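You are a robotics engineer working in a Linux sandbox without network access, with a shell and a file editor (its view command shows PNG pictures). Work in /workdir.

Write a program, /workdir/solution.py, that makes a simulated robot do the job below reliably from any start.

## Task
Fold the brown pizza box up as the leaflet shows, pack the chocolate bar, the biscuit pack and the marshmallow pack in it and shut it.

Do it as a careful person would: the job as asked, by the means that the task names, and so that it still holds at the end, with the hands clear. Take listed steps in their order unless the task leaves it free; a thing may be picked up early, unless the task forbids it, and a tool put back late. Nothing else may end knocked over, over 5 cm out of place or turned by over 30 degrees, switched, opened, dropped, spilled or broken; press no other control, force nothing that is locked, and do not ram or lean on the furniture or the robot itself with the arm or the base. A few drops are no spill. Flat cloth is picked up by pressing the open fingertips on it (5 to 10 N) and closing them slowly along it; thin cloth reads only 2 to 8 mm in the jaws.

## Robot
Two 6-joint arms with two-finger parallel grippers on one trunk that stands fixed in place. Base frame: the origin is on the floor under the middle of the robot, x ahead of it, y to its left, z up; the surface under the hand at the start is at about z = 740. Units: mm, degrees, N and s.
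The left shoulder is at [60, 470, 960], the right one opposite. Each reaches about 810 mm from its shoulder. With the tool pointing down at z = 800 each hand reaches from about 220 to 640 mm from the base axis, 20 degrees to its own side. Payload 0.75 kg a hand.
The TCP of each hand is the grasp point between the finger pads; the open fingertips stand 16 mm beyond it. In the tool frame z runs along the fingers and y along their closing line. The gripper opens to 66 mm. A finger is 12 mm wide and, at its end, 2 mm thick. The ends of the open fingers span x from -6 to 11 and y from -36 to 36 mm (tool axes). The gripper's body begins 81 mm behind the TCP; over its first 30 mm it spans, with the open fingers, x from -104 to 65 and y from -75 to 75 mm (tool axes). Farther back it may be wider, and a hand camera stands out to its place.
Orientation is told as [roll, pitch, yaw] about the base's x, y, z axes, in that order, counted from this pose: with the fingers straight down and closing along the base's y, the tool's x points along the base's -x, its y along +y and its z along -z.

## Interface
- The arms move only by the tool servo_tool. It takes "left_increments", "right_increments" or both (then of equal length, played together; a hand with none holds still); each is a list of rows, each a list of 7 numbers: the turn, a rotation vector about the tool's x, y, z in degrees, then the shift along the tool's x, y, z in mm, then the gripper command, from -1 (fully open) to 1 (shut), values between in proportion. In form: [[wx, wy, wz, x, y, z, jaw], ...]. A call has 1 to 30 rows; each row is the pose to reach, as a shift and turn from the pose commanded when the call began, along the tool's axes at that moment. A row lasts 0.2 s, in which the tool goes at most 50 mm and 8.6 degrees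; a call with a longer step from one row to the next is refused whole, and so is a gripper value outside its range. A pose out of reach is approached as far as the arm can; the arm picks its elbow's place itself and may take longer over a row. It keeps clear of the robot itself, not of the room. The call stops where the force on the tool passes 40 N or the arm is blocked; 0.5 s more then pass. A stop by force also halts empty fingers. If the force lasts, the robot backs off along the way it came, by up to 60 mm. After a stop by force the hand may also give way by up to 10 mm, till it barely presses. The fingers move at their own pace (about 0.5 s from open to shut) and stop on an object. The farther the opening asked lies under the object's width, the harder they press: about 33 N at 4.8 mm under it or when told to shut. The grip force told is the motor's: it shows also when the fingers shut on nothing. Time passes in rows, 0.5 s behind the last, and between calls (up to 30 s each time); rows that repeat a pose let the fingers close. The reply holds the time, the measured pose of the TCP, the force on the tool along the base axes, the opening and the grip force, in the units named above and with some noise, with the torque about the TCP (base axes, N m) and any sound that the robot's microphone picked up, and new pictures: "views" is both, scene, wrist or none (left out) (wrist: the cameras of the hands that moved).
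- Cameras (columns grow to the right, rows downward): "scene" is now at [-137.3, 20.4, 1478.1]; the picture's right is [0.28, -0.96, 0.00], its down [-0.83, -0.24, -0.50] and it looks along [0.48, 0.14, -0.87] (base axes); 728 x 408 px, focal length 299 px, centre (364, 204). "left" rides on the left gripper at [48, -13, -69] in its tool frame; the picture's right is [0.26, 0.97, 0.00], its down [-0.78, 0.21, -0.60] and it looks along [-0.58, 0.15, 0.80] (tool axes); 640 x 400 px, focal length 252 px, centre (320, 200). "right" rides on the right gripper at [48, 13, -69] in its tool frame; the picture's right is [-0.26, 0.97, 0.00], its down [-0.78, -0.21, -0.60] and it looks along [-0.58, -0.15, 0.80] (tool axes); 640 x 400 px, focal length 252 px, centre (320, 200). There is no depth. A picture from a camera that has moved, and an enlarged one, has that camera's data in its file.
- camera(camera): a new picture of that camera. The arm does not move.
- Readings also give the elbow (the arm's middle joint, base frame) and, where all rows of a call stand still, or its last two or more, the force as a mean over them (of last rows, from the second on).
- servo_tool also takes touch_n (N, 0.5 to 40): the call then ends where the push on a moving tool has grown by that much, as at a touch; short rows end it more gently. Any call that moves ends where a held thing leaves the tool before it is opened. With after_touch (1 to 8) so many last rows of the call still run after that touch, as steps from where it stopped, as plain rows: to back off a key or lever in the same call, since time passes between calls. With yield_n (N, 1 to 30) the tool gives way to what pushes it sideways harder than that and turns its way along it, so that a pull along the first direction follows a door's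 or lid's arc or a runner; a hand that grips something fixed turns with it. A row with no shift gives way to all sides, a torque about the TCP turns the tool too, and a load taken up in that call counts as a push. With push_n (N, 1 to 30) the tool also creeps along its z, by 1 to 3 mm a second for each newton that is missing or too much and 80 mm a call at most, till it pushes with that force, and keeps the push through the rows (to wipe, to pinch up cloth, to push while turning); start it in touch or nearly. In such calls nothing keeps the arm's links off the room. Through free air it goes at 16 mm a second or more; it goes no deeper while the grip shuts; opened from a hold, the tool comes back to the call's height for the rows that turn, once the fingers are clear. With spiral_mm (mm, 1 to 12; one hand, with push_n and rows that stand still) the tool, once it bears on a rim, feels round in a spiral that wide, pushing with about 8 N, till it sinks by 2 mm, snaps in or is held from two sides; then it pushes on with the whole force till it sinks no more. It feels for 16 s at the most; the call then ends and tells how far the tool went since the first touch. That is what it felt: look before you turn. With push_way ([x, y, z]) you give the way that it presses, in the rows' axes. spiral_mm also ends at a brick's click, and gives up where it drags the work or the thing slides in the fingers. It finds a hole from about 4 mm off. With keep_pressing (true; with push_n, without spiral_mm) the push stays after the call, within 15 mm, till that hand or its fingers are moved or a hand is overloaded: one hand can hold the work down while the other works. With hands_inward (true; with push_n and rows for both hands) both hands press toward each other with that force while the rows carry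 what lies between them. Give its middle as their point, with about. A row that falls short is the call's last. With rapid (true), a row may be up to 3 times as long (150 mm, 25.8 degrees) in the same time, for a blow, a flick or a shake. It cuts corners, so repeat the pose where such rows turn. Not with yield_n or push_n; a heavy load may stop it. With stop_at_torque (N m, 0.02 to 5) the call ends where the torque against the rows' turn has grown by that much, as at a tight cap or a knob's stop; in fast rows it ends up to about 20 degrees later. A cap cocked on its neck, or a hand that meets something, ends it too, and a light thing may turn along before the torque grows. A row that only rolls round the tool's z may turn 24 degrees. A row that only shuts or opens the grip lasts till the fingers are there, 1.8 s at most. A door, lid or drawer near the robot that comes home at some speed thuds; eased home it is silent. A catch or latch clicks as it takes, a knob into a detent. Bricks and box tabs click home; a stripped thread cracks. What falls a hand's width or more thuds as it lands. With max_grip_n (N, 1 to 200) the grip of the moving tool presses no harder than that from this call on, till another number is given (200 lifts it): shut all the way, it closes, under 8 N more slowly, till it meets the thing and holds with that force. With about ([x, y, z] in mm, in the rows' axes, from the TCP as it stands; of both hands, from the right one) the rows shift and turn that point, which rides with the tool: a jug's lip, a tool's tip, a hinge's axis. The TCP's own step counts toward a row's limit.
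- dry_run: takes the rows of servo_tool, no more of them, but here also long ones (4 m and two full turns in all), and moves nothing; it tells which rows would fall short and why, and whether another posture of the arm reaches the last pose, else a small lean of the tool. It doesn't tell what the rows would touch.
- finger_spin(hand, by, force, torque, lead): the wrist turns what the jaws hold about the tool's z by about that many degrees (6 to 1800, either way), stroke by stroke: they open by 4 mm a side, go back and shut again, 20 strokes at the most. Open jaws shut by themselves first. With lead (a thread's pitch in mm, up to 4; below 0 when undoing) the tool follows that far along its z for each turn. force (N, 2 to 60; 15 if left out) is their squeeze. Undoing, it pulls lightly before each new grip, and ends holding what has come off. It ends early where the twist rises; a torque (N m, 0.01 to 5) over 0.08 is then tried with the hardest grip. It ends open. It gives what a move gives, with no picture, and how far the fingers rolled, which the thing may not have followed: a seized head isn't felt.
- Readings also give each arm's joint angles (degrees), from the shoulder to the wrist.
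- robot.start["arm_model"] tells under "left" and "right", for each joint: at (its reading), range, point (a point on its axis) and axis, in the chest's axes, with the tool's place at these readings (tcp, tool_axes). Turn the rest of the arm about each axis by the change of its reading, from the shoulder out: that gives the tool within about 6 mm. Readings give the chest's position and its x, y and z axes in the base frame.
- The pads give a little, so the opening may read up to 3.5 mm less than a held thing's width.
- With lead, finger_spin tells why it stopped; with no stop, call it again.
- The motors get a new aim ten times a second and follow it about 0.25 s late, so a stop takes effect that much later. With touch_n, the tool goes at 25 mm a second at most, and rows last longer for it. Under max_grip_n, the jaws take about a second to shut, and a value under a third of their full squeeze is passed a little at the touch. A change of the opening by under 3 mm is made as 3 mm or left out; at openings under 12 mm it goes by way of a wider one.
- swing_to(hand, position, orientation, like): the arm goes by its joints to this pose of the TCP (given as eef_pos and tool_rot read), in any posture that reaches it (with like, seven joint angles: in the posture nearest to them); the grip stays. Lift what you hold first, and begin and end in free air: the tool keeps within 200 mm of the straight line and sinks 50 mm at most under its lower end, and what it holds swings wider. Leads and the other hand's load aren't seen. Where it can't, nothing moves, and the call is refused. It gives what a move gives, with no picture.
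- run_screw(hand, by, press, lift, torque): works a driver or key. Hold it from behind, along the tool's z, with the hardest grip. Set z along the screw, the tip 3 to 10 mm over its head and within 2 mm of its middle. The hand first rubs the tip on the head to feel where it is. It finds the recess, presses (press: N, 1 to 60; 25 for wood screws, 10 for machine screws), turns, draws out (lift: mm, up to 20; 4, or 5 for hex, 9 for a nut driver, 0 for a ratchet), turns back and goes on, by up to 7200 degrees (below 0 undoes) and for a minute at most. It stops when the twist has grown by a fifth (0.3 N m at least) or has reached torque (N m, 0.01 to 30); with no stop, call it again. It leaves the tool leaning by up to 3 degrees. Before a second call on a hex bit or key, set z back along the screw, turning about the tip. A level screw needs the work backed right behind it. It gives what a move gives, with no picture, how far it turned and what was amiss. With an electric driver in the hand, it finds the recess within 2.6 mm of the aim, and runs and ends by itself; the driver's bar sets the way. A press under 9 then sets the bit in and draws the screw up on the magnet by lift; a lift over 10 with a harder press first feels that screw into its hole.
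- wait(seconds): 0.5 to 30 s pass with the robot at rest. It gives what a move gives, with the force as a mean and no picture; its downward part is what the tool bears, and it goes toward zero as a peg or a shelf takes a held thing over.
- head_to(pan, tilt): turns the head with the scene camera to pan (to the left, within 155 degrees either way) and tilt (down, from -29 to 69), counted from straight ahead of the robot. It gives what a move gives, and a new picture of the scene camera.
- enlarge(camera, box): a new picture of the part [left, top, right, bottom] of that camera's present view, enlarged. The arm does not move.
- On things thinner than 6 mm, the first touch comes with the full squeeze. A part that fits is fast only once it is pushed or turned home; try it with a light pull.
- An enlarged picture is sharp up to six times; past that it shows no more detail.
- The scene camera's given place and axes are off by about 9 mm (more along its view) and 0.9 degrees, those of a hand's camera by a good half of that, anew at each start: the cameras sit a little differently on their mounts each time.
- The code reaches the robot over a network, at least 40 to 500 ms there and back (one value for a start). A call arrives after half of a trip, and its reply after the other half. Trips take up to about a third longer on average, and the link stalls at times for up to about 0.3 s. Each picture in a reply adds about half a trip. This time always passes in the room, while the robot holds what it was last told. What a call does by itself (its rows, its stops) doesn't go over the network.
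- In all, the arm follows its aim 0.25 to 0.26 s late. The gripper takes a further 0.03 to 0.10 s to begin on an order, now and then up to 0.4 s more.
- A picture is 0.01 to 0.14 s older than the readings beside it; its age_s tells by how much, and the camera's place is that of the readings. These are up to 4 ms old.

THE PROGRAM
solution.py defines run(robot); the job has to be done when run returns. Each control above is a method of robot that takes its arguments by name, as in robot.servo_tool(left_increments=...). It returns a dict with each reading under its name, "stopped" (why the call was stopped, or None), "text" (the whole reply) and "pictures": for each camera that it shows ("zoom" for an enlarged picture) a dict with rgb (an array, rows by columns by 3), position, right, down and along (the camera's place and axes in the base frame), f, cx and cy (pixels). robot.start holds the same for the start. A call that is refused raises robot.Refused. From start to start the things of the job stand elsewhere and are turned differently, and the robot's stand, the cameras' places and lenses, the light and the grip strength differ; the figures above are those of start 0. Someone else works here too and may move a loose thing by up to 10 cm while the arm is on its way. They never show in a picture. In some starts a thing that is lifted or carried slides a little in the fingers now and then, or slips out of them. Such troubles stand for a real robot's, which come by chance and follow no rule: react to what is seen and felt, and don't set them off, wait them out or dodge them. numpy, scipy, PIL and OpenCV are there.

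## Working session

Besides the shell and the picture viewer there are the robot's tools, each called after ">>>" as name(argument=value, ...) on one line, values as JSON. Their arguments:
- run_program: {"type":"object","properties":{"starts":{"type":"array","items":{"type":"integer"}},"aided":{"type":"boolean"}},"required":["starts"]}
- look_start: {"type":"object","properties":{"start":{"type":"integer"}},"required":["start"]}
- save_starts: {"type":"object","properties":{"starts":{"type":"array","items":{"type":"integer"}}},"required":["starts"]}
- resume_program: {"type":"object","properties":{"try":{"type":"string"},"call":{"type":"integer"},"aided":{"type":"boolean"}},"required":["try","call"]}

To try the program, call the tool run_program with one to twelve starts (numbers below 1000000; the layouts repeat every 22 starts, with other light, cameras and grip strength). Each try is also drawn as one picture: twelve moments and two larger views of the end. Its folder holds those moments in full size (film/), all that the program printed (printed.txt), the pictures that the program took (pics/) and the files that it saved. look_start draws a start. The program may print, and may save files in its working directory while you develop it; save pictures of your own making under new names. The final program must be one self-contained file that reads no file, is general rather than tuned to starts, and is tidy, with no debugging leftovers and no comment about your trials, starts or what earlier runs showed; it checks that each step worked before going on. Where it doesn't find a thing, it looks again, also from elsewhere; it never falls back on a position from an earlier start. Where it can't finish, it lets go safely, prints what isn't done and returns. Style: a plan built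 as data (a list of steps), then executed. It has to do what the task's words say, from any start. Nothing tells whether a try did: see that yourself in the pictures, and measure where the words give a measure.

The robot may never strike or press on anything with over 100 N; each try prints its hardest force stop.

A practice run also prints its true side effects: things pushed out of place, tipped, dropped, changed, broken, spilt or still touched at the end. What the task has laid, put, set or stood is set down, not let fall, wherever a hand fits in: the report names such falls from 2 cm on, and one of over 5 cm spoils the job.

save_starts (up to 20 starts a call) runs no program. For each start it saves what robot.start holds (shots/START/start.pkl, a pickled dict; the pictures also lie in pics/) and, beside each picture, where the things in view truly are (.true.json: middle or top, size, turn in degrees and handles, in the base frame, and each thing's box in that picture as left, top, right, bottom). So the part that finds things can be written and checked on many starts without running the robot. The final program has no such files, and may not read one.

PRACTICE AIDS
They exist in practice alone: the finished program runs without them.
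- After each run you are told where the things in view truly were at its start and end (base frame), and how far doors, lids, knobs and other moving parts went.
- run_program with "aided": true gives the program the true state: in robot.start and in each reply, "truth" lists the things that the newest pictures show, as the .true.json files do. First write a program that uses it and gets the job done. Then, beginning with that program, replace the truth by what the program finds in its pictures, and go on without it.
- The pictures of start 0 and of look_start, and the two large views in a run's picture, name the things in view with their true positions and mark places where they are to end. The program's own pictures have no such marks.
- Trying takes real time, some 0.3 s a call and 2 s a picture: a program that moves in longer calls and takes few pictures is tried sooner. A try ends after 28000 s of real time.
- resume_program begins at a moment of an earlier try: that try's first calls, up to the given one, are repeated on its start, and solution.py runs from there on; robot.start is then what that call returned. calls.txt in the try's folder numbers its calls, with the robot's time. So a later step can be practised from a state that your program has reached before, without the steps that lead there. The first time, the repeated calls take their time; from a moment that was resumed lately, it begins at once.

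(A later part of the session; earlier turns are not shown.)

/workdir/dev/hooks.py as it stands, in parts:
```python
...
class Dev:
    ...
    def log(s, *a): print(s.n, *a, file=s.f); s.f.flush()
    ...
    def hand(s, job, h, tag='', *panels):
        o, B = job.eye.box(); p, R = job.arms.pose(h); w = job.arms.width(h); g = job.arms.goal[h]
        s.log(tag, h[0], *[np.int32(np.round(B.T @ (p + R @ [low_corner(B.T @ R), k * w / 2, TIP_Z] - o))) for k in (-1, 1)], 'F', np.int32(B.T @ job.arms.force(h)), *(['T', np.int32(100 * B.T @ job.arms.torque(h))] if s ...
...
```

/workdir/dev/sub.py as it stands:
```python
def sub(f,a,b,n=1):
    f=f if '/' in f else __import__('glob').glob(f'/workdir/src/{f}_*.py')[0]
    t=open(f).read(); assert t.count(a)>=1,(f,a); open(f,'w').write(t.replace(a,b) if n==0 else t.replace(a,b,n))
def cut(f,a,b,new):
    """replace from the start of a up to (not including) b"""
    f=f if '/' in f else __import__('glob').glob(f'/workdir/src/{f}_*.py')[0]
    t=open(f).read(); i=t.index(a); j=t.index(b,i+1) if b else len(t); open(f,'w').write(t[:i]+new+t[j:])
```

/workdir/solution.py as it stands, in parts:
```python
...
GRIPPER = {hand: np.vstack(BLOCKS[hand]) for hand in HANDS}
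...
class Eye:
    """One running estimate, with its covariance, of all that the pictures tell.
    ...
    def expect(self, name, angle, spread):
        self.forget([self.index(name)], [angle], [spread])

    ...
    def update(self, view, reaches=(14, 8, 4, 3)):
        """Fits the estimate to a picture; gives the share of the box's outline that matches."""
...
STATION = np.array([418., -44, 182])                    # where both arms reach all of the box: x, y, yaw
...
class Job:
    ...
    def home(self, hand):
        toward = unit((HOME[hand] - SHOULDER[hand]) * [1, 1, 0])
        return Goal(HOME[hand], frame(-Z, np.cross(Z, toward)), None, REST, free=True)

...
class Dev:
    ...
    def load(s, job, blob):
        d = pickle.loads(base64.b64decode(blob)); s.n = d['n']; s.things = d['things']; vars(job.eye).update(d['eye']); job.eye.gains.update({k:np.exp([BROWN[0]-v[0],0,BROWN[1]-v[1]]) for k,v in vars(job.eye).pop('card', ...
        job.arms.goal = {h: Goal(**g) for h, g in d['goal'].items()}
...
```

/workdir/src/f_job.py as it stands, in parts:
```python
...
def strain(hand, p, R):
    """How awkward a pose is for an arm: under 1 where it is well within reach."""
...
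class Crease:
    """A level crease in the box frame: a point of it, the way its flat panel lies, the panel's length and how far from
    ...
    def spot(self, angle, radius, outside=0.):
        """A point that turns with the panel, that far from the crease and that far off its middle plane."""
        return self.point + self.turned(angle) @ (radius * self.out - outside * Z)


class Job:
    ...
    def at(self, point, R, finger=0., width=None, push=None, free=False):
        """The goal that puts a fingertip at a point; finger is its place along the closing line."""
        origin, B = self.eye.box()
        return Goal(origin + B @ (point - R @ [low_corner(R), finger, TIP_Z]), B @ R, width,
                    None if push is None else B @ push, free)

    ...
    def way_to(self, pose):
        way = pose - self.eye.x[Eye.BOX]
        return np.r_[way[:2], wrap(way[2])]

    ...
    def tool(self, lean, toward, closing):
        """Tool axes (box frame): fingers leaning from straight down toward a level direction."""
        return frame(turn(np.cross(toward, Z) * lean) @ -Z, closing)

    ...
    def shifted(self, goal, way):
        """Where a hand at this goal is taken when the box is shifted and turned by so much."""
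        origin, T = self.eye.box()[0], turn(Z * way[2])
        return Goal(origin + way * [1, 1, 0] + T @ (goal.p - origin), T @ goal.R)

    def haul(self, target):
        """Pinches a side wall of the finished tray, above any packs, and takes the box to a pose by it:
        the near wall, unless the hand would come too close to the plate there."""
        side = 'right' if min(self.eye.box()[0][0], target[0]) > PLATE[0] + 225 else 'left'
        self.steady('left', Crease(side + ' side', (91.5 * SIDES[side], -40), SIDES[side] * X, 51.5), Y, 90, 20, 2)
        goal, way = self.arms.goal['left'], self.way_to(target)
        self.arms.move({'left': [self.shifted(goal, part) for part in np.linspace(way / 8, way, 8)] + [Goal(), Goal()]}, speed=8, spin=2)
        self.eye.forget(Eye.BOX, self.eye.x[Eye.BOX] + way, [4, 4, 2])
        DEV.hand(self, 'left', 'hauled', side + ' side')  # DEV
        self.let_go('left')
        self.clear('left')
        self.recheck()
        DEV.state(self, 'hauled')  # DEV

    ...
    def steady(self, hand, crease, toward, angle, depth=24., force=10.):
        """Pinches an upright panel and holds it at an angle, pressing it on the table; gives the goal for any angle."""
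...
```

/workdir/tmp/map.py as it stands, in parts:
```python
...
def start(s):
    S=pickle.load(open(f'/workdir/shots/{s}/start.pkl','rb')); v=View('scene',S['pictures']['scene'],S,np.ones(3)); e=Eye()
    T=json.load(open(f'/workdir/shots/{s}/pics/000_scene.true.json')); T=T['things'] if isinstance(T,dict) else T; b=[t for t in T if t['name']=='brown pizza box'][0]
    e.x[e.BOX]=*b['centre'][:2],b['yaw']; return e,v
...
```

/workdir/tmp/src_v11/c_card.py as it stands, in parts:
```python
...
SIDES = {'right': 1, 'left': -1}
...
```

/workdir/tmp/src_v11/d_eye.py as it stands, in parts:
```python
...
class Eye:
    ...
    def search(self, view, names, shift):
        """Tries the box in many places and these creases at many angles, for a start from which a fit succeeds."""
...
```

```bash
cd /workdir && ./S 111 "STOP|TROUBLE" 200 | grep -v "held thing"
```

```text
# 111_start354
# 111_start364
289 STOP stopped in row 5 (left hand): the force on the tool passed its limit at 40 N (the readings are from after the stop); the
502 STOP stopped in row 9 (right hand): the force on the tool passed its limit at 40 N (the readings are from after the stop); th
502 TROUBLE perform stand_wing stand take pinch move <run_path>.Stopped: a move ended early: stopped in row 9 (right hand): the force on the tool passed its limit at 40 N (the readings are from after 
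# 111_start367
# 111_start369
492 STOP stopped in row 9 (right hand): the force on the tool passed its limit at 40 N (the readings are from after the stop); th
492 TROUBLE perform stand_wing stand take pinch move <run_path>.Stopped: a move ended early: stopped in row 9 (right hand): the force on the tool passed its limit at 40 N (the readings are from after 
# 111_start373
# 111_start380
# 111_start381
437 STOP stopped in row 1 (right hand): the force on the tool passed its limit at 67 N (the readings are from after the stop); th
523 TROUBLE perform displace haul move <run_path>.Stopped: a move ended early: left hand out of reach, approached as far as the arm can: row 11 (row 11: joint 2 at its end (1 is at the shoulder); shor
530 TROUBLE perform displace haul move <run_path>.Stopped: a move ended early: left hand out of reach, approached as far as the arm can: row 2 (row 2: joint 2 at its end (1 is at the shoulder); short 
537 TROUBLE perform displace haul move <run_path>.Stopped: a move ended early: left hand out of reach, approached as far as the arm can: row 2 (row 2: joint 2 at its end (1 is at the shoulder); short 
# 111_start404
509 STOP stopped in row 14 (left hand): the force on the tool passed its limit at 40 N (the readings are from after the stop); th
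509 TROUBLE perform stand_wing stand take pinch move <run_path>.Stopped: a move ended early: stopped in row 14 (left hand): the force on the tool passed its limit at 40 N (the readings are from after 
# 111_start426
# 111_start448
556 TROUBLE perform displace haul move <run_path>.Stopped: a move ended early: left hand out of reach, approached as far as the arm can: row 9 (row 9: joint 2 at its end (1 is at the shoulder); short 
565 TROUBLE perform displace haul move <run_path>.Stopped: a move ended early: left hand out of reach, approached as far as the arm can: row 2 (row 2: joint 2 at its end (1 is at the shoulder); short 
572 TROUBLE perform displace haul move <run_path>.Stopped: a move ended early: left hand out of reach, approached as far as the arm can: row 2 (row 2: joint 2 at its end (1 is at the shoulder); short 
```

```bash
cd /workdir && cat > tmp/seats.py <<'E'
import glob,re,collections,numpy as np
D=collections.defaultdict(list)
for f in sorted(glob.glob('runs/*/log.txt')):
    run=f.split('/')[1]
    if int(run[:3])<85: continue
    L=[re.sub(' +',' ',l).replace('[ ','[') for l in open(f)]
    for i,l in enumerate(L):
        m=re.match(r' ?(\d+) seat (\S+) (\S+) (\w) .*F \[(\S+) (\S+) (\S+)\] w \S+ g \S+ (\w+)',l)
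        if m:
            nxt=[re.search(r'F \[(\S+) (\S+) (\S+)\]',x) for x in L[i+1:i+7] if ' stage ' in x]
            stop=any('STOP' in x and 'force' in x for x in L[i+1:i+8])
            D[m[8]].append((float(m[3]),float(m[7]),[int(n[3]) for n in nxt],stop,run))
for k,v in D.items():
    p=np.array([x[0] for x in v]); print(k,len(v),np.percentile(p,[0,2,10,50,90,100]),'stops',sum(x[3] for x in v))
    for x in sorted(v)[:6]: print('   ',x)
E
python3 tmp/seats.py; ./L 111_start364 484 506 200;  ./L 111_start369 476 496 200; ./L 111_start404 490 512 200
```

```text
rs 185 [-50.   -48.32 -46.   -41.   -35.4  -27.  ] stops 0
    (-50.0, 21.0, [30, 29, 29, 31, 19], False, '111_start369')
    (-49.0, 21.0, [32, 30, 28, 29, 22], False, '102_start320')
    (-49.0, 22.0, [29, 31, 29, 29, 20], False, '093_start131')
    (-49.0, 23.0, [30, 28, 28, 30, 20], False, '107_start334')
    (-48.0, 20.0, [28, 31, 29, 30, 18], False, '102_start325')
    (-48.0, 20.0, [30, 28, 26, 25, 19], False, '093_start131')
ls 215 [-38. -37. -35. -32. -29. -25.] stops 0
    (-38.0, 20.0, [16, 17, 17, 16, 14], False, '111_start373')
    (-38.0, 21.0, [18, 19, 18, 18, 13], False, '093_start74')
    (-38.0, 22.0, [17, 18, 16, 15, 10], False, '107_start343')
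    (-37.0, 20.0, [19, 18, 17, 19, 12], False, '093_start74')
    (-37.0, 21.0, [16, 19, 19, 16, 16], False, '093_start131')
    (-37.0, 22.0, [13, 18, 16, 18, 13], False, '089_start78')
inner 106 [-44.  -42.9 -40.  -35.  -30.  -26. ] stops 2
    (-44.0, 19.0, [27, 29, 28, 30, 6], True, '102_start308')
    (-44.0, 21.0, [27, 28, 26, 31, 22], False, '103_start308')
    (-43.0, 23.0, [31, 28, 29, 29, 14], False, '093_start162')
    (-42.0, 18.0, [29, 27, 28, 29, 19], False, '092_start78')
    (-42.0, 20.0, [29, 27, 28, 29, 14], False, '089_start54')
    (-42.0, 22.0, [29, 29, 27, 29, 18], False, '103_start308')
flap 72 [-46. -45. -43. -37. -32. -27.] stops 0
    (-46.0, 18.0, [31, 31, 31, 27, 17], False, '102_start311')
    (-45.0, 18.0, [29, 24, 27, 31, 18], False, '111_start448')
    (-45.0, 21.0, [27, 29, 31, 29, 18], False, '092_start206')
    (-44.0, 18.0, [25, 26, 29, 26, 18], False, '111_start364')
    (-44.0, 21.0, [21, 27, 32, 28, 20], False, '093_start22')
    (-44.0, 22.0, [23, 28, 27, 31, 11], False, '089_start78')
lw 206 [-43.  -41.  -39.5 -36.  -32.  -27. ] stops 0
    (-43.0, 20.0, [15, 16, 17, 18, 12], False, '093_start162')
    (-43.0, 22.0, [15, 14, 14, 16, 10], False, '102_start315')
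    (-42.0, 21.0, [16, 18], False, '092_start22')
    (-42.0, 22.0, [13, 15, 16, 15, 12], False, '092_start52')
    (-41.0, 19.0, [14, 16, 13, 12, 13], False, '089_start78')
    (-41.0, 20.0, [11, 16, 17, 16, 13], False, '102_start329')
rw 181 [-62. -60. -50. -41. -30. -20.] stops 1
    (-62.0, 19.0, [37, 8, 29], True, '111_start381')
    (-62.0, 20.0, [35, 32, 32, 30, 14], False, '107_start331')
    (-62.0, 21.0, [30, 34, 24, 26], False, '093_start162')
    (-60.0, 19.0, [33, 34, 19], False, '092_start78')
    (-60.0, 21.0, [33, 35, 20, 30], False, '089_start78')
    (-60.0, 22.0, [32, 36, 32, 29, 7], False, '093_start125')
484 stage r [90 274 3] [120 274 28] F [13 4 15] w 39.7 g 12.0 rw 41.7
485 rolled r [77 273 29] [143 272 28] F [-3 -2 -2] w 66.1 g 0.0 rw 17.0
493 seat -2.3 -42 r [80 273 1] [146 274 -1] F [-4 -2 20] w 66.1 g 0.1 rw 17.0
495 stage r [85 274 1] [128 274 5] F [3 1 29] w 42.6 g 10.9 rw 25.2
496 stage r [85 273 1] [127 274 9] F [3 1 30] w 42.0 g 12.4 rw 31.2
497 stage r [86 273 2] [126 274 13] F [5 2 28] w 41.8 g 11.1 rw 37.6
498 stage r [86 273 2] [124 274 17] F [6 3 29] w 41.2 g 11.3 rw 43.6
499 stage r [89 273 3] [118 274 27] F [8 3 17] w 37.1 g 10.9 rw 60.7
500 rolled r [79 272 28] [144 272 28] F [-4 -1 -3] w 65.5 g 0.2 rw 28.9
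501 pried box [420.1 -41.8 179.9] 0.95 [426.0, -40.0, 741.0] 180.0 0 flap 54~0/52 rbe 83~2/84 rw 28~1/29 lbe 85~1/85 lw 97~0/94
502 STOP stopped in row 9 (right hand): the force on the tool passed its limit at 40 N (the readings are from after the stop); th
502 TROUBLE perform stand_wing stand take pinch move Stopped: a move ended early: stopped in row 9 (right hand): the force on the tool passed its limit at 40 N (the readings are from after the stop); 
502 exc l [-34 24 3] [32 24 2] F [-2 3 0] w 66.1 g 0.0
502 exc r [98 273 9] [124 273 9] F [0 0 1] w 26.7 g 0.1
502 box [420.1 -41.8 179.9] 0.95 [426.0, -40.0, 741.0] 180.0 0 flap 54~0/52 rbe 83~2/84 rw 28~1/33 lbe 85~1/85 lw 97~0/94
476 rolled r [141 271 30] [75 271 29] F [-3 -2 -2] w 66.0 g 0.1 rw 18.5
483 seat -2.0 -36 r [145 273 -1] [79 273 2] F [0 1 22] w 66.0 g 0.2 rw 18.5
485 stage r [127 273 5] [83 273 2] F [5 2 28] w 43.8 g 12.4 rw 26.5
486 stage r [126 273 9] [84 273 2] F [5 3 26] w 43.1 g 11.1 rw 32.6
487 stage r [125 273 13] [84 273 2] F [6 3 28] w 42.7 g 11.4 rw 39.0
488 stage r [123 273 17] [84 273 2] F [8 3 29] w 42.0 g 12.4 rw 45.7
489 stage r [117 273 26] [89 273 3] F [6 2 14] w 36.7 g 12.1 rw 62.0
490 rolled r [144 272 28] [79 272 28] F [-5 -2 -2] w 65.8 g 0.0 rw 29.6
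491 pried box [422.2 -40.9 181.5] 0.9 [419.0, -41.0, 741.0] 182.0 0 flap 54~0/52 rbe 83~2/84 rw 29~1/30 lbe 85~1/85 lw 95~0/92
492 STOP stopped in row 9 (right hand): the force on the tool passed its limit at 40 N (the readings are from after the stop); th
492 TROUBLE perform stand_wing stand take pinch move Stopped: a move ended early: stopped in row 9 (right hand): the force on the tool passed its limit at 40 N (the readings are from after the stop); 
492 exc l [-32 24 2] [34 23 2] F [-2 5 0] w 66.0 g 0.2
492 exc r [124 273 9] [97 273 9] F [0 0 1] w 26.8 g 0.3
492 box [422.2 -40.9 181.5] 0.9 [419.0, -41.0, 741.0] 181.0 0 flap 54~0/52 rbe 83~2/84 rw 29~1/34 lbe 85~1/85 lw 95~0/92
490 stage r [86 278 1] [127 277 18] F [8 6 28] w 44.4 g 11.2 rw 26.3
491 stage r [90 277 3] [120 277 28] F [12 8 17] w 40.0 g 11.0 rw 42.8
492 rolled r [77 274 30] [143 274 31] F [-3 -3 -3] w 65.9 g 0.1 rw 18.2
500 seat -1.8 -35 r [79 273 1] [145 273 -1] F [-1 -1 19] w 65.9 g 1.3 rw 18.2
502 stage r [81 273 1] [127 273 5] F [3 2 28] w 46.6 g 11.3 rw 26.4
503 stage r [81 273 1] [126 273 9] F [4 2 25] w 45.9 g 11.6 rw 33.1
504 stage r [81 273 1] [125 273 13] F [5 2 27] w 45.1 g 11.3 rw 39.7
505 stage r [87 273 1] [124 273 16] F [7 2 27] w 40.0 g 10.2 rw 44.1
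506 stage r [89 274 3] [118 274 26] F [11 6 16] w 37.0 g 11.5 rw 61.6
507 rolled r [77 273 26] [143 273 26] F [-4 -3 -3] w 65.9 g 0.1 rw 29.6
508 pried box [420.6 -25.5 177.1] 0.88 [425.0, -20.0, 741.0] 178.0 0 flap 55~0/53 rbe 85~2/83 rw 28~1/30 lbe 89~0/87 lw 93~0/91
509 STOP stopped in row 14 (left hand): the force on the tool passed its limit at 40 N (the readings are from after the stop); th
509 TROUBLE perform stand_wing stand take pinch move Stopped: a move ended early: stopped in row 14 (left hand): the force on the tool passed its limit at 40 N (the readings are from after the stop); 
509 exc l [31 38 3] [-29 11 3] F [-2 3 0] w 65.9 g 0.0
509 exc r [98 273 27] [102 273 27] F [-2 0 0] w 4.1 g 19.5
509 box [420.6 -25.5 177.1] 0.88 [425.0, -20.0, 742.0] 177.0 0 back -0~1/2 lid 1~2/-2 flap 55~0/53 rbe 85~2/83 rw 28~1/77 lbe 89~0/87 lw 93~0/91
```

```bash
cd /workdir && cat src/a_head.py src/b_arm.py
```

```text
"""Folds a pizza box from its flat blank, packs three packs in it and shuts it.

Lengths are in mm, angles in degrees, forces in N. The box frame has its origin on the table under the
middle of the box's floor, Y toward the lid, X toward the box's right side and Z up.
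"""
import re
from itertools import product

import cv2
import numpy as np
from scipy.spatial.transform import Rotation

TABLE = 740.
HANDS = ('left', 'right')
X, Y, Z = np.eye(3)


class Failed(Exception):
    """A step could not be done."""


class Stopped(Failed):
    """A move ended early."""


def unit(v):
    return np.asarray(v, float) / np.linalg.norm(v)


def turn(vector):
    """The rotation matrix of a rotation vector."""
    return cv2.Rodrigues(np.radians(np.asarray(vector, float)))[0]


def turn_of(R):
    return np.degrees(Rotation.from_matrix(R).as_rotvec())


def frame(z, y):
    """Tool axes with the fingers along z, closing as nearly along y as that allows."""
    z = unit(z)
    y = unit(y - z * (y @ z))
    return np.c_[np.cross(y, z), y, z]


def wrap(angle):
    return (angle + 180) % 360 - 180


# ---------------------------------------------------------------------------------------------- arms

SHOULDER = {'left': np.array([60., 470, 960]), 'right': np.array([60., -470, 960])}
PLATE = 170., 880.                                      # front edge and top of the plate that bears the arms
UPPER_ARM, FOREARM, HAND = 305.9, 300., 199.8
DOWN = np.diag([-1., 1, -1])
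FLANGE = np.array([[0., 0, 1], [0, 1, 0], [-1, 0, 0]])
STIFFNESS = np.array([3.2, 7., 4.6, 1.1, 1.9, .6])      # N m per degree
PLAY = np.array([.13, .71, .37, .12, .16, .15])         # how far friction keeps each joint behind its aim
TIP_Z = 16.5                                            # a fingertip's edge along the tool's z


def joints_of(hand, p, R):
    """Joint angles of the elbow-up posture."""
    W = p - HAND * R[:, 2] - SHOULDER[hand]
    D = min(np.linalg.norm(W), UPPER_ARM + FOREARM - 1)
    rise = np.arctan2(W[2], np.hypot(*W[:2])) + np.arccos((UPPER_ARM ** 2 + D * D - FOREARM ** 2) / (2 * UPPER_ARM * D))
    bend = np.arccos((D * D - UPPER_ARM ** 2 - FOREARM ** 2) / (2 * UPPER_ARM * FOREARM))
    q = np.degrees([np.arctan2(W[1], W[0]), -rise, bend])
    Q = (turn(Z * q[0]) @ turn(Y * (q[1] + q[2]))).T @ R @ FLANGE.T
    wrist = [np.arctan2(Q[1, 0], -Q[2, 0]), np.arccos(np.clip(Q[0, 0], -1, 1)), np.arctan2(Q[0, 1], Q[0, 2])]
    return np.r_[q, np.degrees(wrist)]


def chain(hand, q):
    """The tool's place and axes, and a point and the axis of each joint."""
    p, R, points, axes = SHOULDER[hand], np.eye(3), [], []
    for angle, axis, length in zip(q, (Z, Y, Y, X, Y, X), (0, UPPER_ARM, FOREARM, 0, 0, HAND)):
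        R = R @ turn(axis * angle)
        points.append(p)
        axes.append(R @ axis)
        p = p + length * R[:, 0]
    return p, R @ FLANGE, np.array(points), np.array(axes)


def block(low, high):
    return np.array([[x, y, z] for x in (low[0], high[0]) for y in (low[1], high[1]) for z in (low[2], high[2])], float)


def gripper_blocks(lens):
    return [block((-32, -75, -115), (28, 75, -81)), block((-32, -30, -230), (32, 30, -115)),
            block((-108, -24, -150), (-30, 24, -98)), block((30, lens - 12, -100), (66, lens + 12, -62))]


PLATE_HULL = block((0, -600, PLATE[1] - 10), (PLATE[0], 600, PLATE[1]))
BLOCKS = {'left': gripper_blocks(-13), 'right': gripper_blocks(13)}
GRIPPER = {hand: np.vstack(BLOCKS[hand]) for hand in HANDS}
SKIN = {hand: np.vstack([(part[:, None] + part).reshape(-1, 3) / 2 for part in BLOCKS[hand]]) for hand in HANDS}


def arm_hulls(hand, q, width):
    """The arm as convex pieces, each given by its corners (base frame)."""
    p, R, points, _ = chain(hand, q)
    parts = [np.vstack([block((-2, s * width / 2, 17), (9.5, s * (width / 2 + 1), 17)),
                        block((-26, s * width / 2, -81), (35, s * (width / 2 + 28), -45))]) for s in (-1, 1)]
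    link = block((-38,) * 3, (38,) * 3)
    return ([part @ R.T + p for part in parts + BLOCKS[hand]]
            + [np.vstack([link + points[k], link + points[k + 1]]) for k in (1, 2)])


def read_pose(reply, hand):
    return (np.array(reply[hand + '_eef_pos'], float),
            Rotation.from_euler('xyz', reply[hand + '_tool_rot'], degrees=True).as_matrix() @ DOWN)
```

```bash
cd /workdir && for r in 089 090 092 093 102 103 107 110 111; do echo -n "$r: $(ls -d runs/${r}_* | wc -l) runs; "; grep -h "TROUBLE" runs/${r}_*/log.txt | sed 's/<run_path>.//; s/^ *[0-9]* TROUBLE perform //' | cut -c1-110 | sed 's/row [0-9]*/row/g' | sort | uniq -c | sort -rn; done 2>/dev/null; grep -h "passed its limit" runs/0[89]*/log.txt runs/1*/log.txt | grep STOP | grep -o "at [0-9]* N" | sort | uniq -c
```

```text
089: 12 runs;       1 stand_wing stand take pinch move Stopped: a move ended early: stopped in row (left hand): the force on the 
      1 stand_wing stand Failed: the left wing does not stay upright
      1 raise_back take pinch move Stopped: a move ended early: stopped in row (left hand): the force on the tool pa
      1 raise_back take pinch move Stopped: a move ended early: stopped in row (left hand): the force on the tool p
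      1 pack pick_up draw_near close_look Failed: the marshmallow pack is no longer where it was
      1 pack pick_up close_look Failed: the marshmallow pack is no longer where it was
      1 pack pick_up close_look Failed: the biscuit pack is no longer where it was
090: 3 runs; 092: 12 runs;       6 lift_lid Failed: the lid has not stayed up
      2 stand_wing stand Failed: the left wing does not stay upright
      2 pack transfer pick_up go_over move Stopped: a move ended early: left hand out of reach, approached as far as t
      2 pack transfer pick_up close_look Failed: the chocolate bar is no longer where it was
      1 stand_wing stand take pinch move Stopped: a move ended early: stopped in row (left hand): the force on the 
      1 stand_wing stand Failed: the right wing does not stay upright
      1 shut Failed: the lid does not stay shut
      1 roll_inner lock_tabs press move Stopped: a move ended early: stopped in row (right hand): the force on the t
      1 pack transfer move Stopped: a move ended early: stopped in row (left hand): the held thing left the tool; th
      1 pack transfer move Stopped: a move ended early: stopped in row (left hand): the held thing left the tool; t
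      1 pack Failed: the marshmallow pack is not to be seen in the box
      1 drag Failed: the box could not be brought within reach
093: 12 runs;       2 stand_wing stand bend Failed: the right wing has slipped from the fingers
      2 pack transfer pick_up draw_near go_over move Stopped: a move ended early: left hand out of reach, approached a
      2 lift_lid move Stopped: a move ended early: right hand out of reach, approached as far as the arm can: row (
      1 stand_side stand Failed: the left side does not stay upright
      1 raise_back crease_flap bend Failed: the flap has slipped from the fingers
      1 pack transfer pick_up draw_near move Stopped: a move ended early: left hand out of reach, approached as far as
      1 pack transfer pick_up close_look Failed: the chocolate bar is no longer where it was
      1 pack transfer pick_up close_look Failed: the biscuit pack is no longer where it was
      1 pack transfer move Stopped: a move ended early: stopped in row (left hand): the held thing left the tool; th
102: 12 runs;       2 roll_inner move Stopped: a move ended early: stopped in row (left hand): the force on the tool passed its li
      2 pack transfer pick_up close_look Failed: the marshmallow pack is no longer where it was
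      2 pack transfer pick_up close_look Failed: the biscuit pack is no longer where it was
      2 pack transfer move Stopped: a move ended early: stopped in row (left hand): the held thing left the tool; th
      1 roll_inner lock_tabs move Stopped: a move ended early: stopped in row (right hand): the force on the tool pa
      1 pack transfer pick_up draw_near close_look Failed: the marshmallow pack is no longer where it was
      1 make_room transfer pick_up close_look Failed: the biscuit pack is no longer where it was
103: 1 runs; 107: 12 runs;       3 pack transfer pick_up Failed: the marshmallow pack lies out of reach
      1 stand_wing stand take pinch move Stopped: a move ended early: stopped in row (left hand): the force on the 
      1 roll_inner lock_tabs press move Stopped: a move ended early: stopped in row (right hand): the force on the t
      1 pack transfer pick_up close_look Failed: the marshmallow pack is no longer where it was
110: 3 runs; 111: 10 runs;       6 displace haul move Stopped: a move ended early: left hand out of reach, approached as far as the arm can: row
      2 stand_wing stand take pinch move Stopped: a move ended early: stopped in row (right hand): the force on the 
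      1 stand_wing stand take pinch move Stopped: a move ended early: stopped in row (left hand): the force on the 
      1 pack transfer move Stopped: a move ended early: stopped in row (left hand): the held thing left the tool; th
      1 make_room transfer move Stopped: a move ended early: stopped in row (left hand): the held thing left the too
     25 at 40 N
      1 at 41 N
      2 at 42 N
      1 at 45 N
      3 at 46 N
      1 at 60 N
      1 at 67 N
```

```bash
cd /workdir && grep -h "seat.* rw " runs/10[2-9]*/log.txt runs/11*/log.txt | sed 's/  */ /g; s/\[ /[/g' | awk '{print $4, $5,$6,$7,$8,$9,$10,$11, $13,$14,$15}' | sort -n | head -50; ./L 107_start331 425 470 170 | grep -E "dragged|hold|base|seat|stage|pried|pinched"
```

```text
-62 r [145 273 0] [79 274 2] [-5 -1 20]
-62 r [146 274 -1] [80 273 1] [-5 -2 19]
-54 r [145 273 -1] [79 273 1] [-9 -5 20]
-53 r [78 272 1] [144 273 -1] [-7 -4 20]
-53 r [79 273 1] [145 273 -1] [-2 -3 23]
-52 r [144 275 0] [78 274 2] [-3 0 19]
-51 r [80 273 1] [146 273 -1] [-5 -3 20]
-50 r [144 274 0] [78 273 2] [-2 0 23]
-50 r [144 274 0] [78 274 2] [-3 -1 20]
-49 r [146 274 -1] [80 274 1] [-3 -1 21]
-48 r [145 274 -1] [79 274 2] [-2 -1 23]
-48 r [145 276 0] [79 275 2] [-6 -2 22]
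-48 r [79 274 1] [145 274 -1] [-1 -1 20]
-48 r [80 276 1] [146 276 -1] [-2 -4 18]
-47 r [143 274 -1] [77 275 2] [-2 0 20]
-47 r [143 274 -1] [78 275 1] [-6 -3 18]
-47 r [144 273 0] [78 273 2] [-4 0 21]
-47 r [144 274 -1] [78 274 2] [-3 0 21]
-47 r [145 274 -1] [78 274 2] [-1 0 23]
-47 r [145 274 -2] [79 274 1] [-6 -4 21]
-47 r [81 270 -1] [147 271 -3] [-1 0 20]
-46 r [144 272 -1] [78 273 2] [-3 0 19]
-46 r [147 273 -1] [81 272 1] [-2 -2 22]
-46 r [78 271 1] [144 271 -1] [-3 -1 21]
-45 r [143 275 -1] [78 275 2] [-3 0 19]
-45 r [144 273 0] [78 273 2] [-3 -1 23]
-45 r [145 273 -1] [79 273 2] [-6 -3 18]
-45 r [145 274 0] [79 274 2] [-3 -1 21]
-45 r [145 274 0] [80 274 2] [-3 -1 19]
-45 r [145 275 -1] [79 274 2] [-4 -2 20]
-45 r [146 273 -1] [80 273 2] [-5 -1 21]
-45 r [146 274 -1] [80 274 2] [0 0 22]
-45 r [146 275 0] [80 275 2] [-3 -2 21]
-45 r [79 270 -1] [145 271 -3] [-2 0 19]
-44 r [144 273 -1] [78 274 1] [-3 -1 20]
-44 r [144 275 0] [78 275 2] [-1 0 18]
-44 r [145 273 0] [79 273 2] [-4 -1 20]
-44 r [77 271 -1] [143 271 -3] [-1 0 20]
-44 r [78 273 -2] [144 274 -3] [-3 0 22]
-44 r [79 275 1] [146 275 -1] [-2 0 19]
-42 r [144 273 0] [78 273 2] [0 0 18]
-42 r [144 274 0] [78 274 2] [-3 -2 13]
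-42 r [145 273 0] [79 273 2] [0 0 21]
-42 r [145 275 -1] [79 275 1] [-3 -1 21]
-42 r [80 273 1] [146 274 -1] [-4 -2 20]
-42 r [81 272 1] [147 273 -1] [-4 -1 20]
-41 r [144 274 -1] [78 275 2] [-3 -1 20]
-41 r [146 273 0] [80 273 2] [-1 0 21]
-41 r [146 274 0] [80 275 2] [-2 -2 21]
-41 r [80 273 2] [146 273 0] [0 0 18]
426 dragged [-4. -1.9 3.6] [3 0 12] [-8 0 15] [-6.3 -6.5 0.8] [9.7 -3.9 2.3]
428 dragged [-4.1 -1.9 3.3] [2 1 11] [-9 0 17] [-9.9 -8.8 0.8] [10.5 -6.2 2.4]
430 dragged [-4.3 -1.1 2.2] [1 1 6] [-2 2 10] [-12.3 -10.3 0.4] [6.9 -7. 2.1]
432 dragged [-4.1 -0.8 2. ] [4 0 7] [-6 0 13] [-15.1 -11. 0.7] [8.8 -6.1 2.4]
434 dragged box [421.7 -43.3 179.9] 0.97 [423.0, -50.0, 742.0] 180.0 0 lid -1~1/-0 flap 54~0/52 rbe 83~2/83 lbe 85~1/85 lw 96~1/93
439 hold [0. 5. -8.7] l [-33 25 2] [33 25 2] F [-4 8 20] w 66.0 g 0.0
439 base [0. 0.1 -1. ] [0. -1. -0.1]
450 seat -1.6 -62 r [145 273 0] [79 274 2] F [-5 -1 20] w 66.0 g 0.7 rw 0.1
452 stage r [131 274 6] [84 274 2] F [6 3 35] w 47.5 g 11.5 rw 8.6
453 stage r [130 273 10] [84 274 2] F [7 4 32] w 47.2 g 11.7 rw 14.4
454 stage r [129 273 15] [84 274 2] F [9 3 32] w 46.8 g 12.8 rw 20.9
455 stage r [127 273 19] [84 274 3] F [9 4 30] w 46.3 g 11.7 rw 26.6
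456 stage r [120 274 29] [90 273 4] F [10 4 14] w 39.7 g 11.1 rw 42.0
468 seat -1.8 -33 r [145 273 -1] [79 274 1] F [0 0 20] w 66.0 g 0.0 rw 17.4
470 stage r [127 273 5] [81 273 2] F [6 3 29] w 46.1 g 11.1 rw 25.4
```

```bash
cd /workdir && cat > tmp/e.py <<'E'
exec(open('dev/sub.py').read())
cut('f','    def haul(self, target):',"        goal, way = self.arms.goal['left'], self.way_to(target)",'''    def haul(self, target):
        """Pinches the handier side wall of the finished tray, above any packs, and takes the box to a pose by it."""
        def cost(wall):
            goal = self.at(wall.spot(90, 30), self.tool(30, Y, X))
            return max(strain('left', end.p, end.R) for end in (goal, self.shifted(goal, self.way_to(target))))
        wall = min((Crease(side + ' side', (91.5 * sign, -40), sign * X, 51.5) for side, sign in SIDES.items()), key=cost)
        self.steady('left', wall, Y, 90, 20, 2)
''')
sub('f',"DEV.hand(self, 'left', 'hauled', side + ' side')","DEV.hand(self, 'left', 'hauled', wall.name)")
E
cat dev/sub.py; cp -r src tmp/src_v12; python3 tmp/e.py; grep -n -A16 "def haul" src/f_job.py; cat build.py | head -60
```

```text
def sub(f,a,b,n=1):
    f=f if '/' in f else __import__('glob').glob(f'/workdir/src/{f}_*.py')[0]
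    t=open(f).read(); assert t.count(a)>=1,(f,a); open(f,'w').write(t.replace(a,b) if n==0 else t.replace(a,b,n))
def cut(f,a,b,new):
    """replace from the start of a up to (not including) b"""
    f=f if '/' in f else __import__('glob').glob(f'/workdir/src/{f}_*.py')[0]
    t=open(f).read(); i=t.index(a); j=t.index(b,i+1) if b else len(t); open(f,'w').write(t[:i]+new+t[j:])
349:    def haul(self, target):
350-        """Pinches the handier side wall of the finished tray, above any packs, and takes the box to a pose by it."""
351-        def cost(wall):
352-            goal = self.at(wall.spot(90, 30), self.tool(30, Y, X))
353-            return max(strain('left', end.p, end.R) for end in (goal, self.shifted(goal, self.way_to(target))))
354-        wall = min((Crease(side + ' side', (91.5 * sign, -40), sign * X, 51.5) for side, sign in SIDES.items()), key=cost)
355-        self.steady('left', wall, Y, 90, 20, 2)
356-        goal, way = self.arms.goal['left'], self.way_to(target)
357-        self.arms.move({'left': [self.shifted(goal, part) for part in np.linspace(way / 8, way, 8)] + [Goal(), Goal()]}, speed=8, spin=2)
358-        self.eye.forget(Eye.BOX, self.eye.x[Eye.BOX] + way, [4, 4, 2])
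359-        DEV.hand(self, 'left', 'hauled', wall.name)  # DEV
360-        self.let_go('left')
361-        self.clear('left')
362-        self.recheck()
363-        DEV.state(self, 'hauled')  # DEV
364-
365-    def slide(self, spots, target):
"""python3 build.py EXPERIMENT.py [RUNDIR K]   |   python3 build.py final"""
import sys,glob,base64,pickle,re,py_compile
parts=[open(f).read() for f in sorted(glob.glob('/workdir/src/[a-f]_*.py'))]
if sys.argv[1]=='final':
    t=''.join(parts)+open('/workdir/src/g_plan.py').read()
    t=''.join(l for l in t.splitlines(True) if not l.rstrip().endswith('# DEV'))
else:
    res=None
    if len(sys.argv)>2:
        d=glob.glob(f'/workdir/runs/{sys.argv[2]}*')[0]; k=-1 if sys.argv[3][0]=='s' else int(sys.argv[3]); raw=open(f'{d}/ck{k:02d}.pkl' if k>=0 else f'{d}/{sys.argv[3]}.pkl','rb').read()
        D=pickle.loads(raw); D['n']=int(sys.argv[4]) if len(sys.argv)>4 else D['n']; res=(k,base64.b64encode(pickle.dumps(D)).decode()); print('resume',d.split('/')[-1],'call',D['n'])
    t=''.join(parts)+open('/workdir/src/g_plan.py').read()+'\n'+open('/workdir/dev/hooks.py').read()+f'RESUME = {res!r}\n'+open(sys.argv[1]).read()+'\n'+open('/workdir/dev/run.py').read()
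open('/workdir/solution.py','w').write(t); py_compile.compile('/workdir/solution.py',doraise=True)
```

```bash
cd /workdir && python3 build.py final && cat > tmp/hw.py <<'E'
import pickle,numpy as np
G={'__name__':'x'}; exec(open('/workdir/solution.py').read(),G); globals().update({k:v for k,v in G.items() if k[0]!='_'})
class R_: start=pickle.load(open('shots/0/start.pkl','rb'))
job=Job(R_); job.arms.goal['right']=job.home('right')
for n,a in dict(front=90,rim=90,inner=90,back=22,flap=54).items(): job.eye.expect(n,a,1)
for s in SIDES:
    for n in ('side','front ear','back ear','wing'): job.eye.expect(s+' '+n,90,1)
for dx in (-100,-70,-40,0,50,100):
  row=[]
  for dy,dz in ((-100,0),(-70,-18),(-70,18),(0,-20),(0,20),(70,-18),(70,18),(100,0)):
    job.eye.x[Eye.BOX]=STATION+[dx,dy,dz]; out=[]
    for side,sign in SIDES.items():
        wall=Crease(side + ' side', (91.5 * sign, -40), sign * X, 51.5)
        g=job.at(wall.spot(90,30),job.tool(30,Y,X)); c=max(strain('left',e.p,e.R) for e in (g,job.shifted(g,job.way_to(STATION))))
        point=wall.spot(90,31.5); tools=[(lean,s) for lean in (22,30,38,45) for s in (1,-1)]
        T=lambda t: job.tool(t[0],Y,t[1]*wall.out)
        t=min(tools,key=lambda t: job.cost('left',[job.at(point,T(t))])+(GRIPPER['left']@T(t).T@Y).max()/100+1+T(t)[2,2])
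        g=job.at(point,T(t)); c2=max(strain('left',e.p,e.R) for e in (g,job.shifted(g,job.way_to(STATION))))
        out.append((c,f'{side[0]}{t[0]}{"+" if t[1]*sign>0 else "-"} {c:.1f}/{c2:.1f}'))
    row.append(min(out)[1])
  print(dx,' | '.join(row))
E
python3 tmp/hw.py
```

```text
-100 l45+ 0.9/0.7 | r45+ 1.3/0.9 | l30- 1.0/0.9 | l45+ 0.9/0.7 | l22- 0.9/1.2 | l45+ 0.9/0.7 | l22+ 0.9/1.2 | l45+ 0.9/0.7
-70 r45+ 1.1/1.2 | r45+ 0.6/0.7 | l30- 0.9/0.9 | r45+ 0.6/0.7 | l30+ 0.9/0.9 | r45+ 0.6/0.7 | l22+ 0.9/1.2 | l45+ 0.9/0.7
-40 r30- 0.7/0.6 | r45+ 0.6/0.7 | l38+ 0.9/0.7 | r45+ 0.6/0.7 | l30+ 0.9/0.9 | r45+ 0.6/0.7 | l22+ 0.9/1.2 | l45+ 0.9/0.7
0 r38+ 0.6/0.8 | r45+ 0.6/0.7 | l38+ 0.9/0.7 | r45+ 0.6/0.7 | l30+ 0.9/0.9 | r45+ 0.6/0.7 | l30+ 0.9/0.9 | r45+ 0.7/0.7
50 r45+ 0.7/0.7 | r45+ 0.6/0.7 | r30- 1.2/0.6 | r45+ 0.6/0.7 | l38+ 0.9/0.7 | r45+ 0.6/0.7 | l45+ 0.9/0.7 | r45+ 0.6/0.7
100 r45+ 1.2/0.8 | r45+ 1.0/0.8 | r38- 1.1/0.8 | r45+ 0.6/0.7 | r30- 1.0/0.6 | r45+ 0.6/0.7 | r30+ 0.7/0.7 | r45+ 0.6/0.7
```

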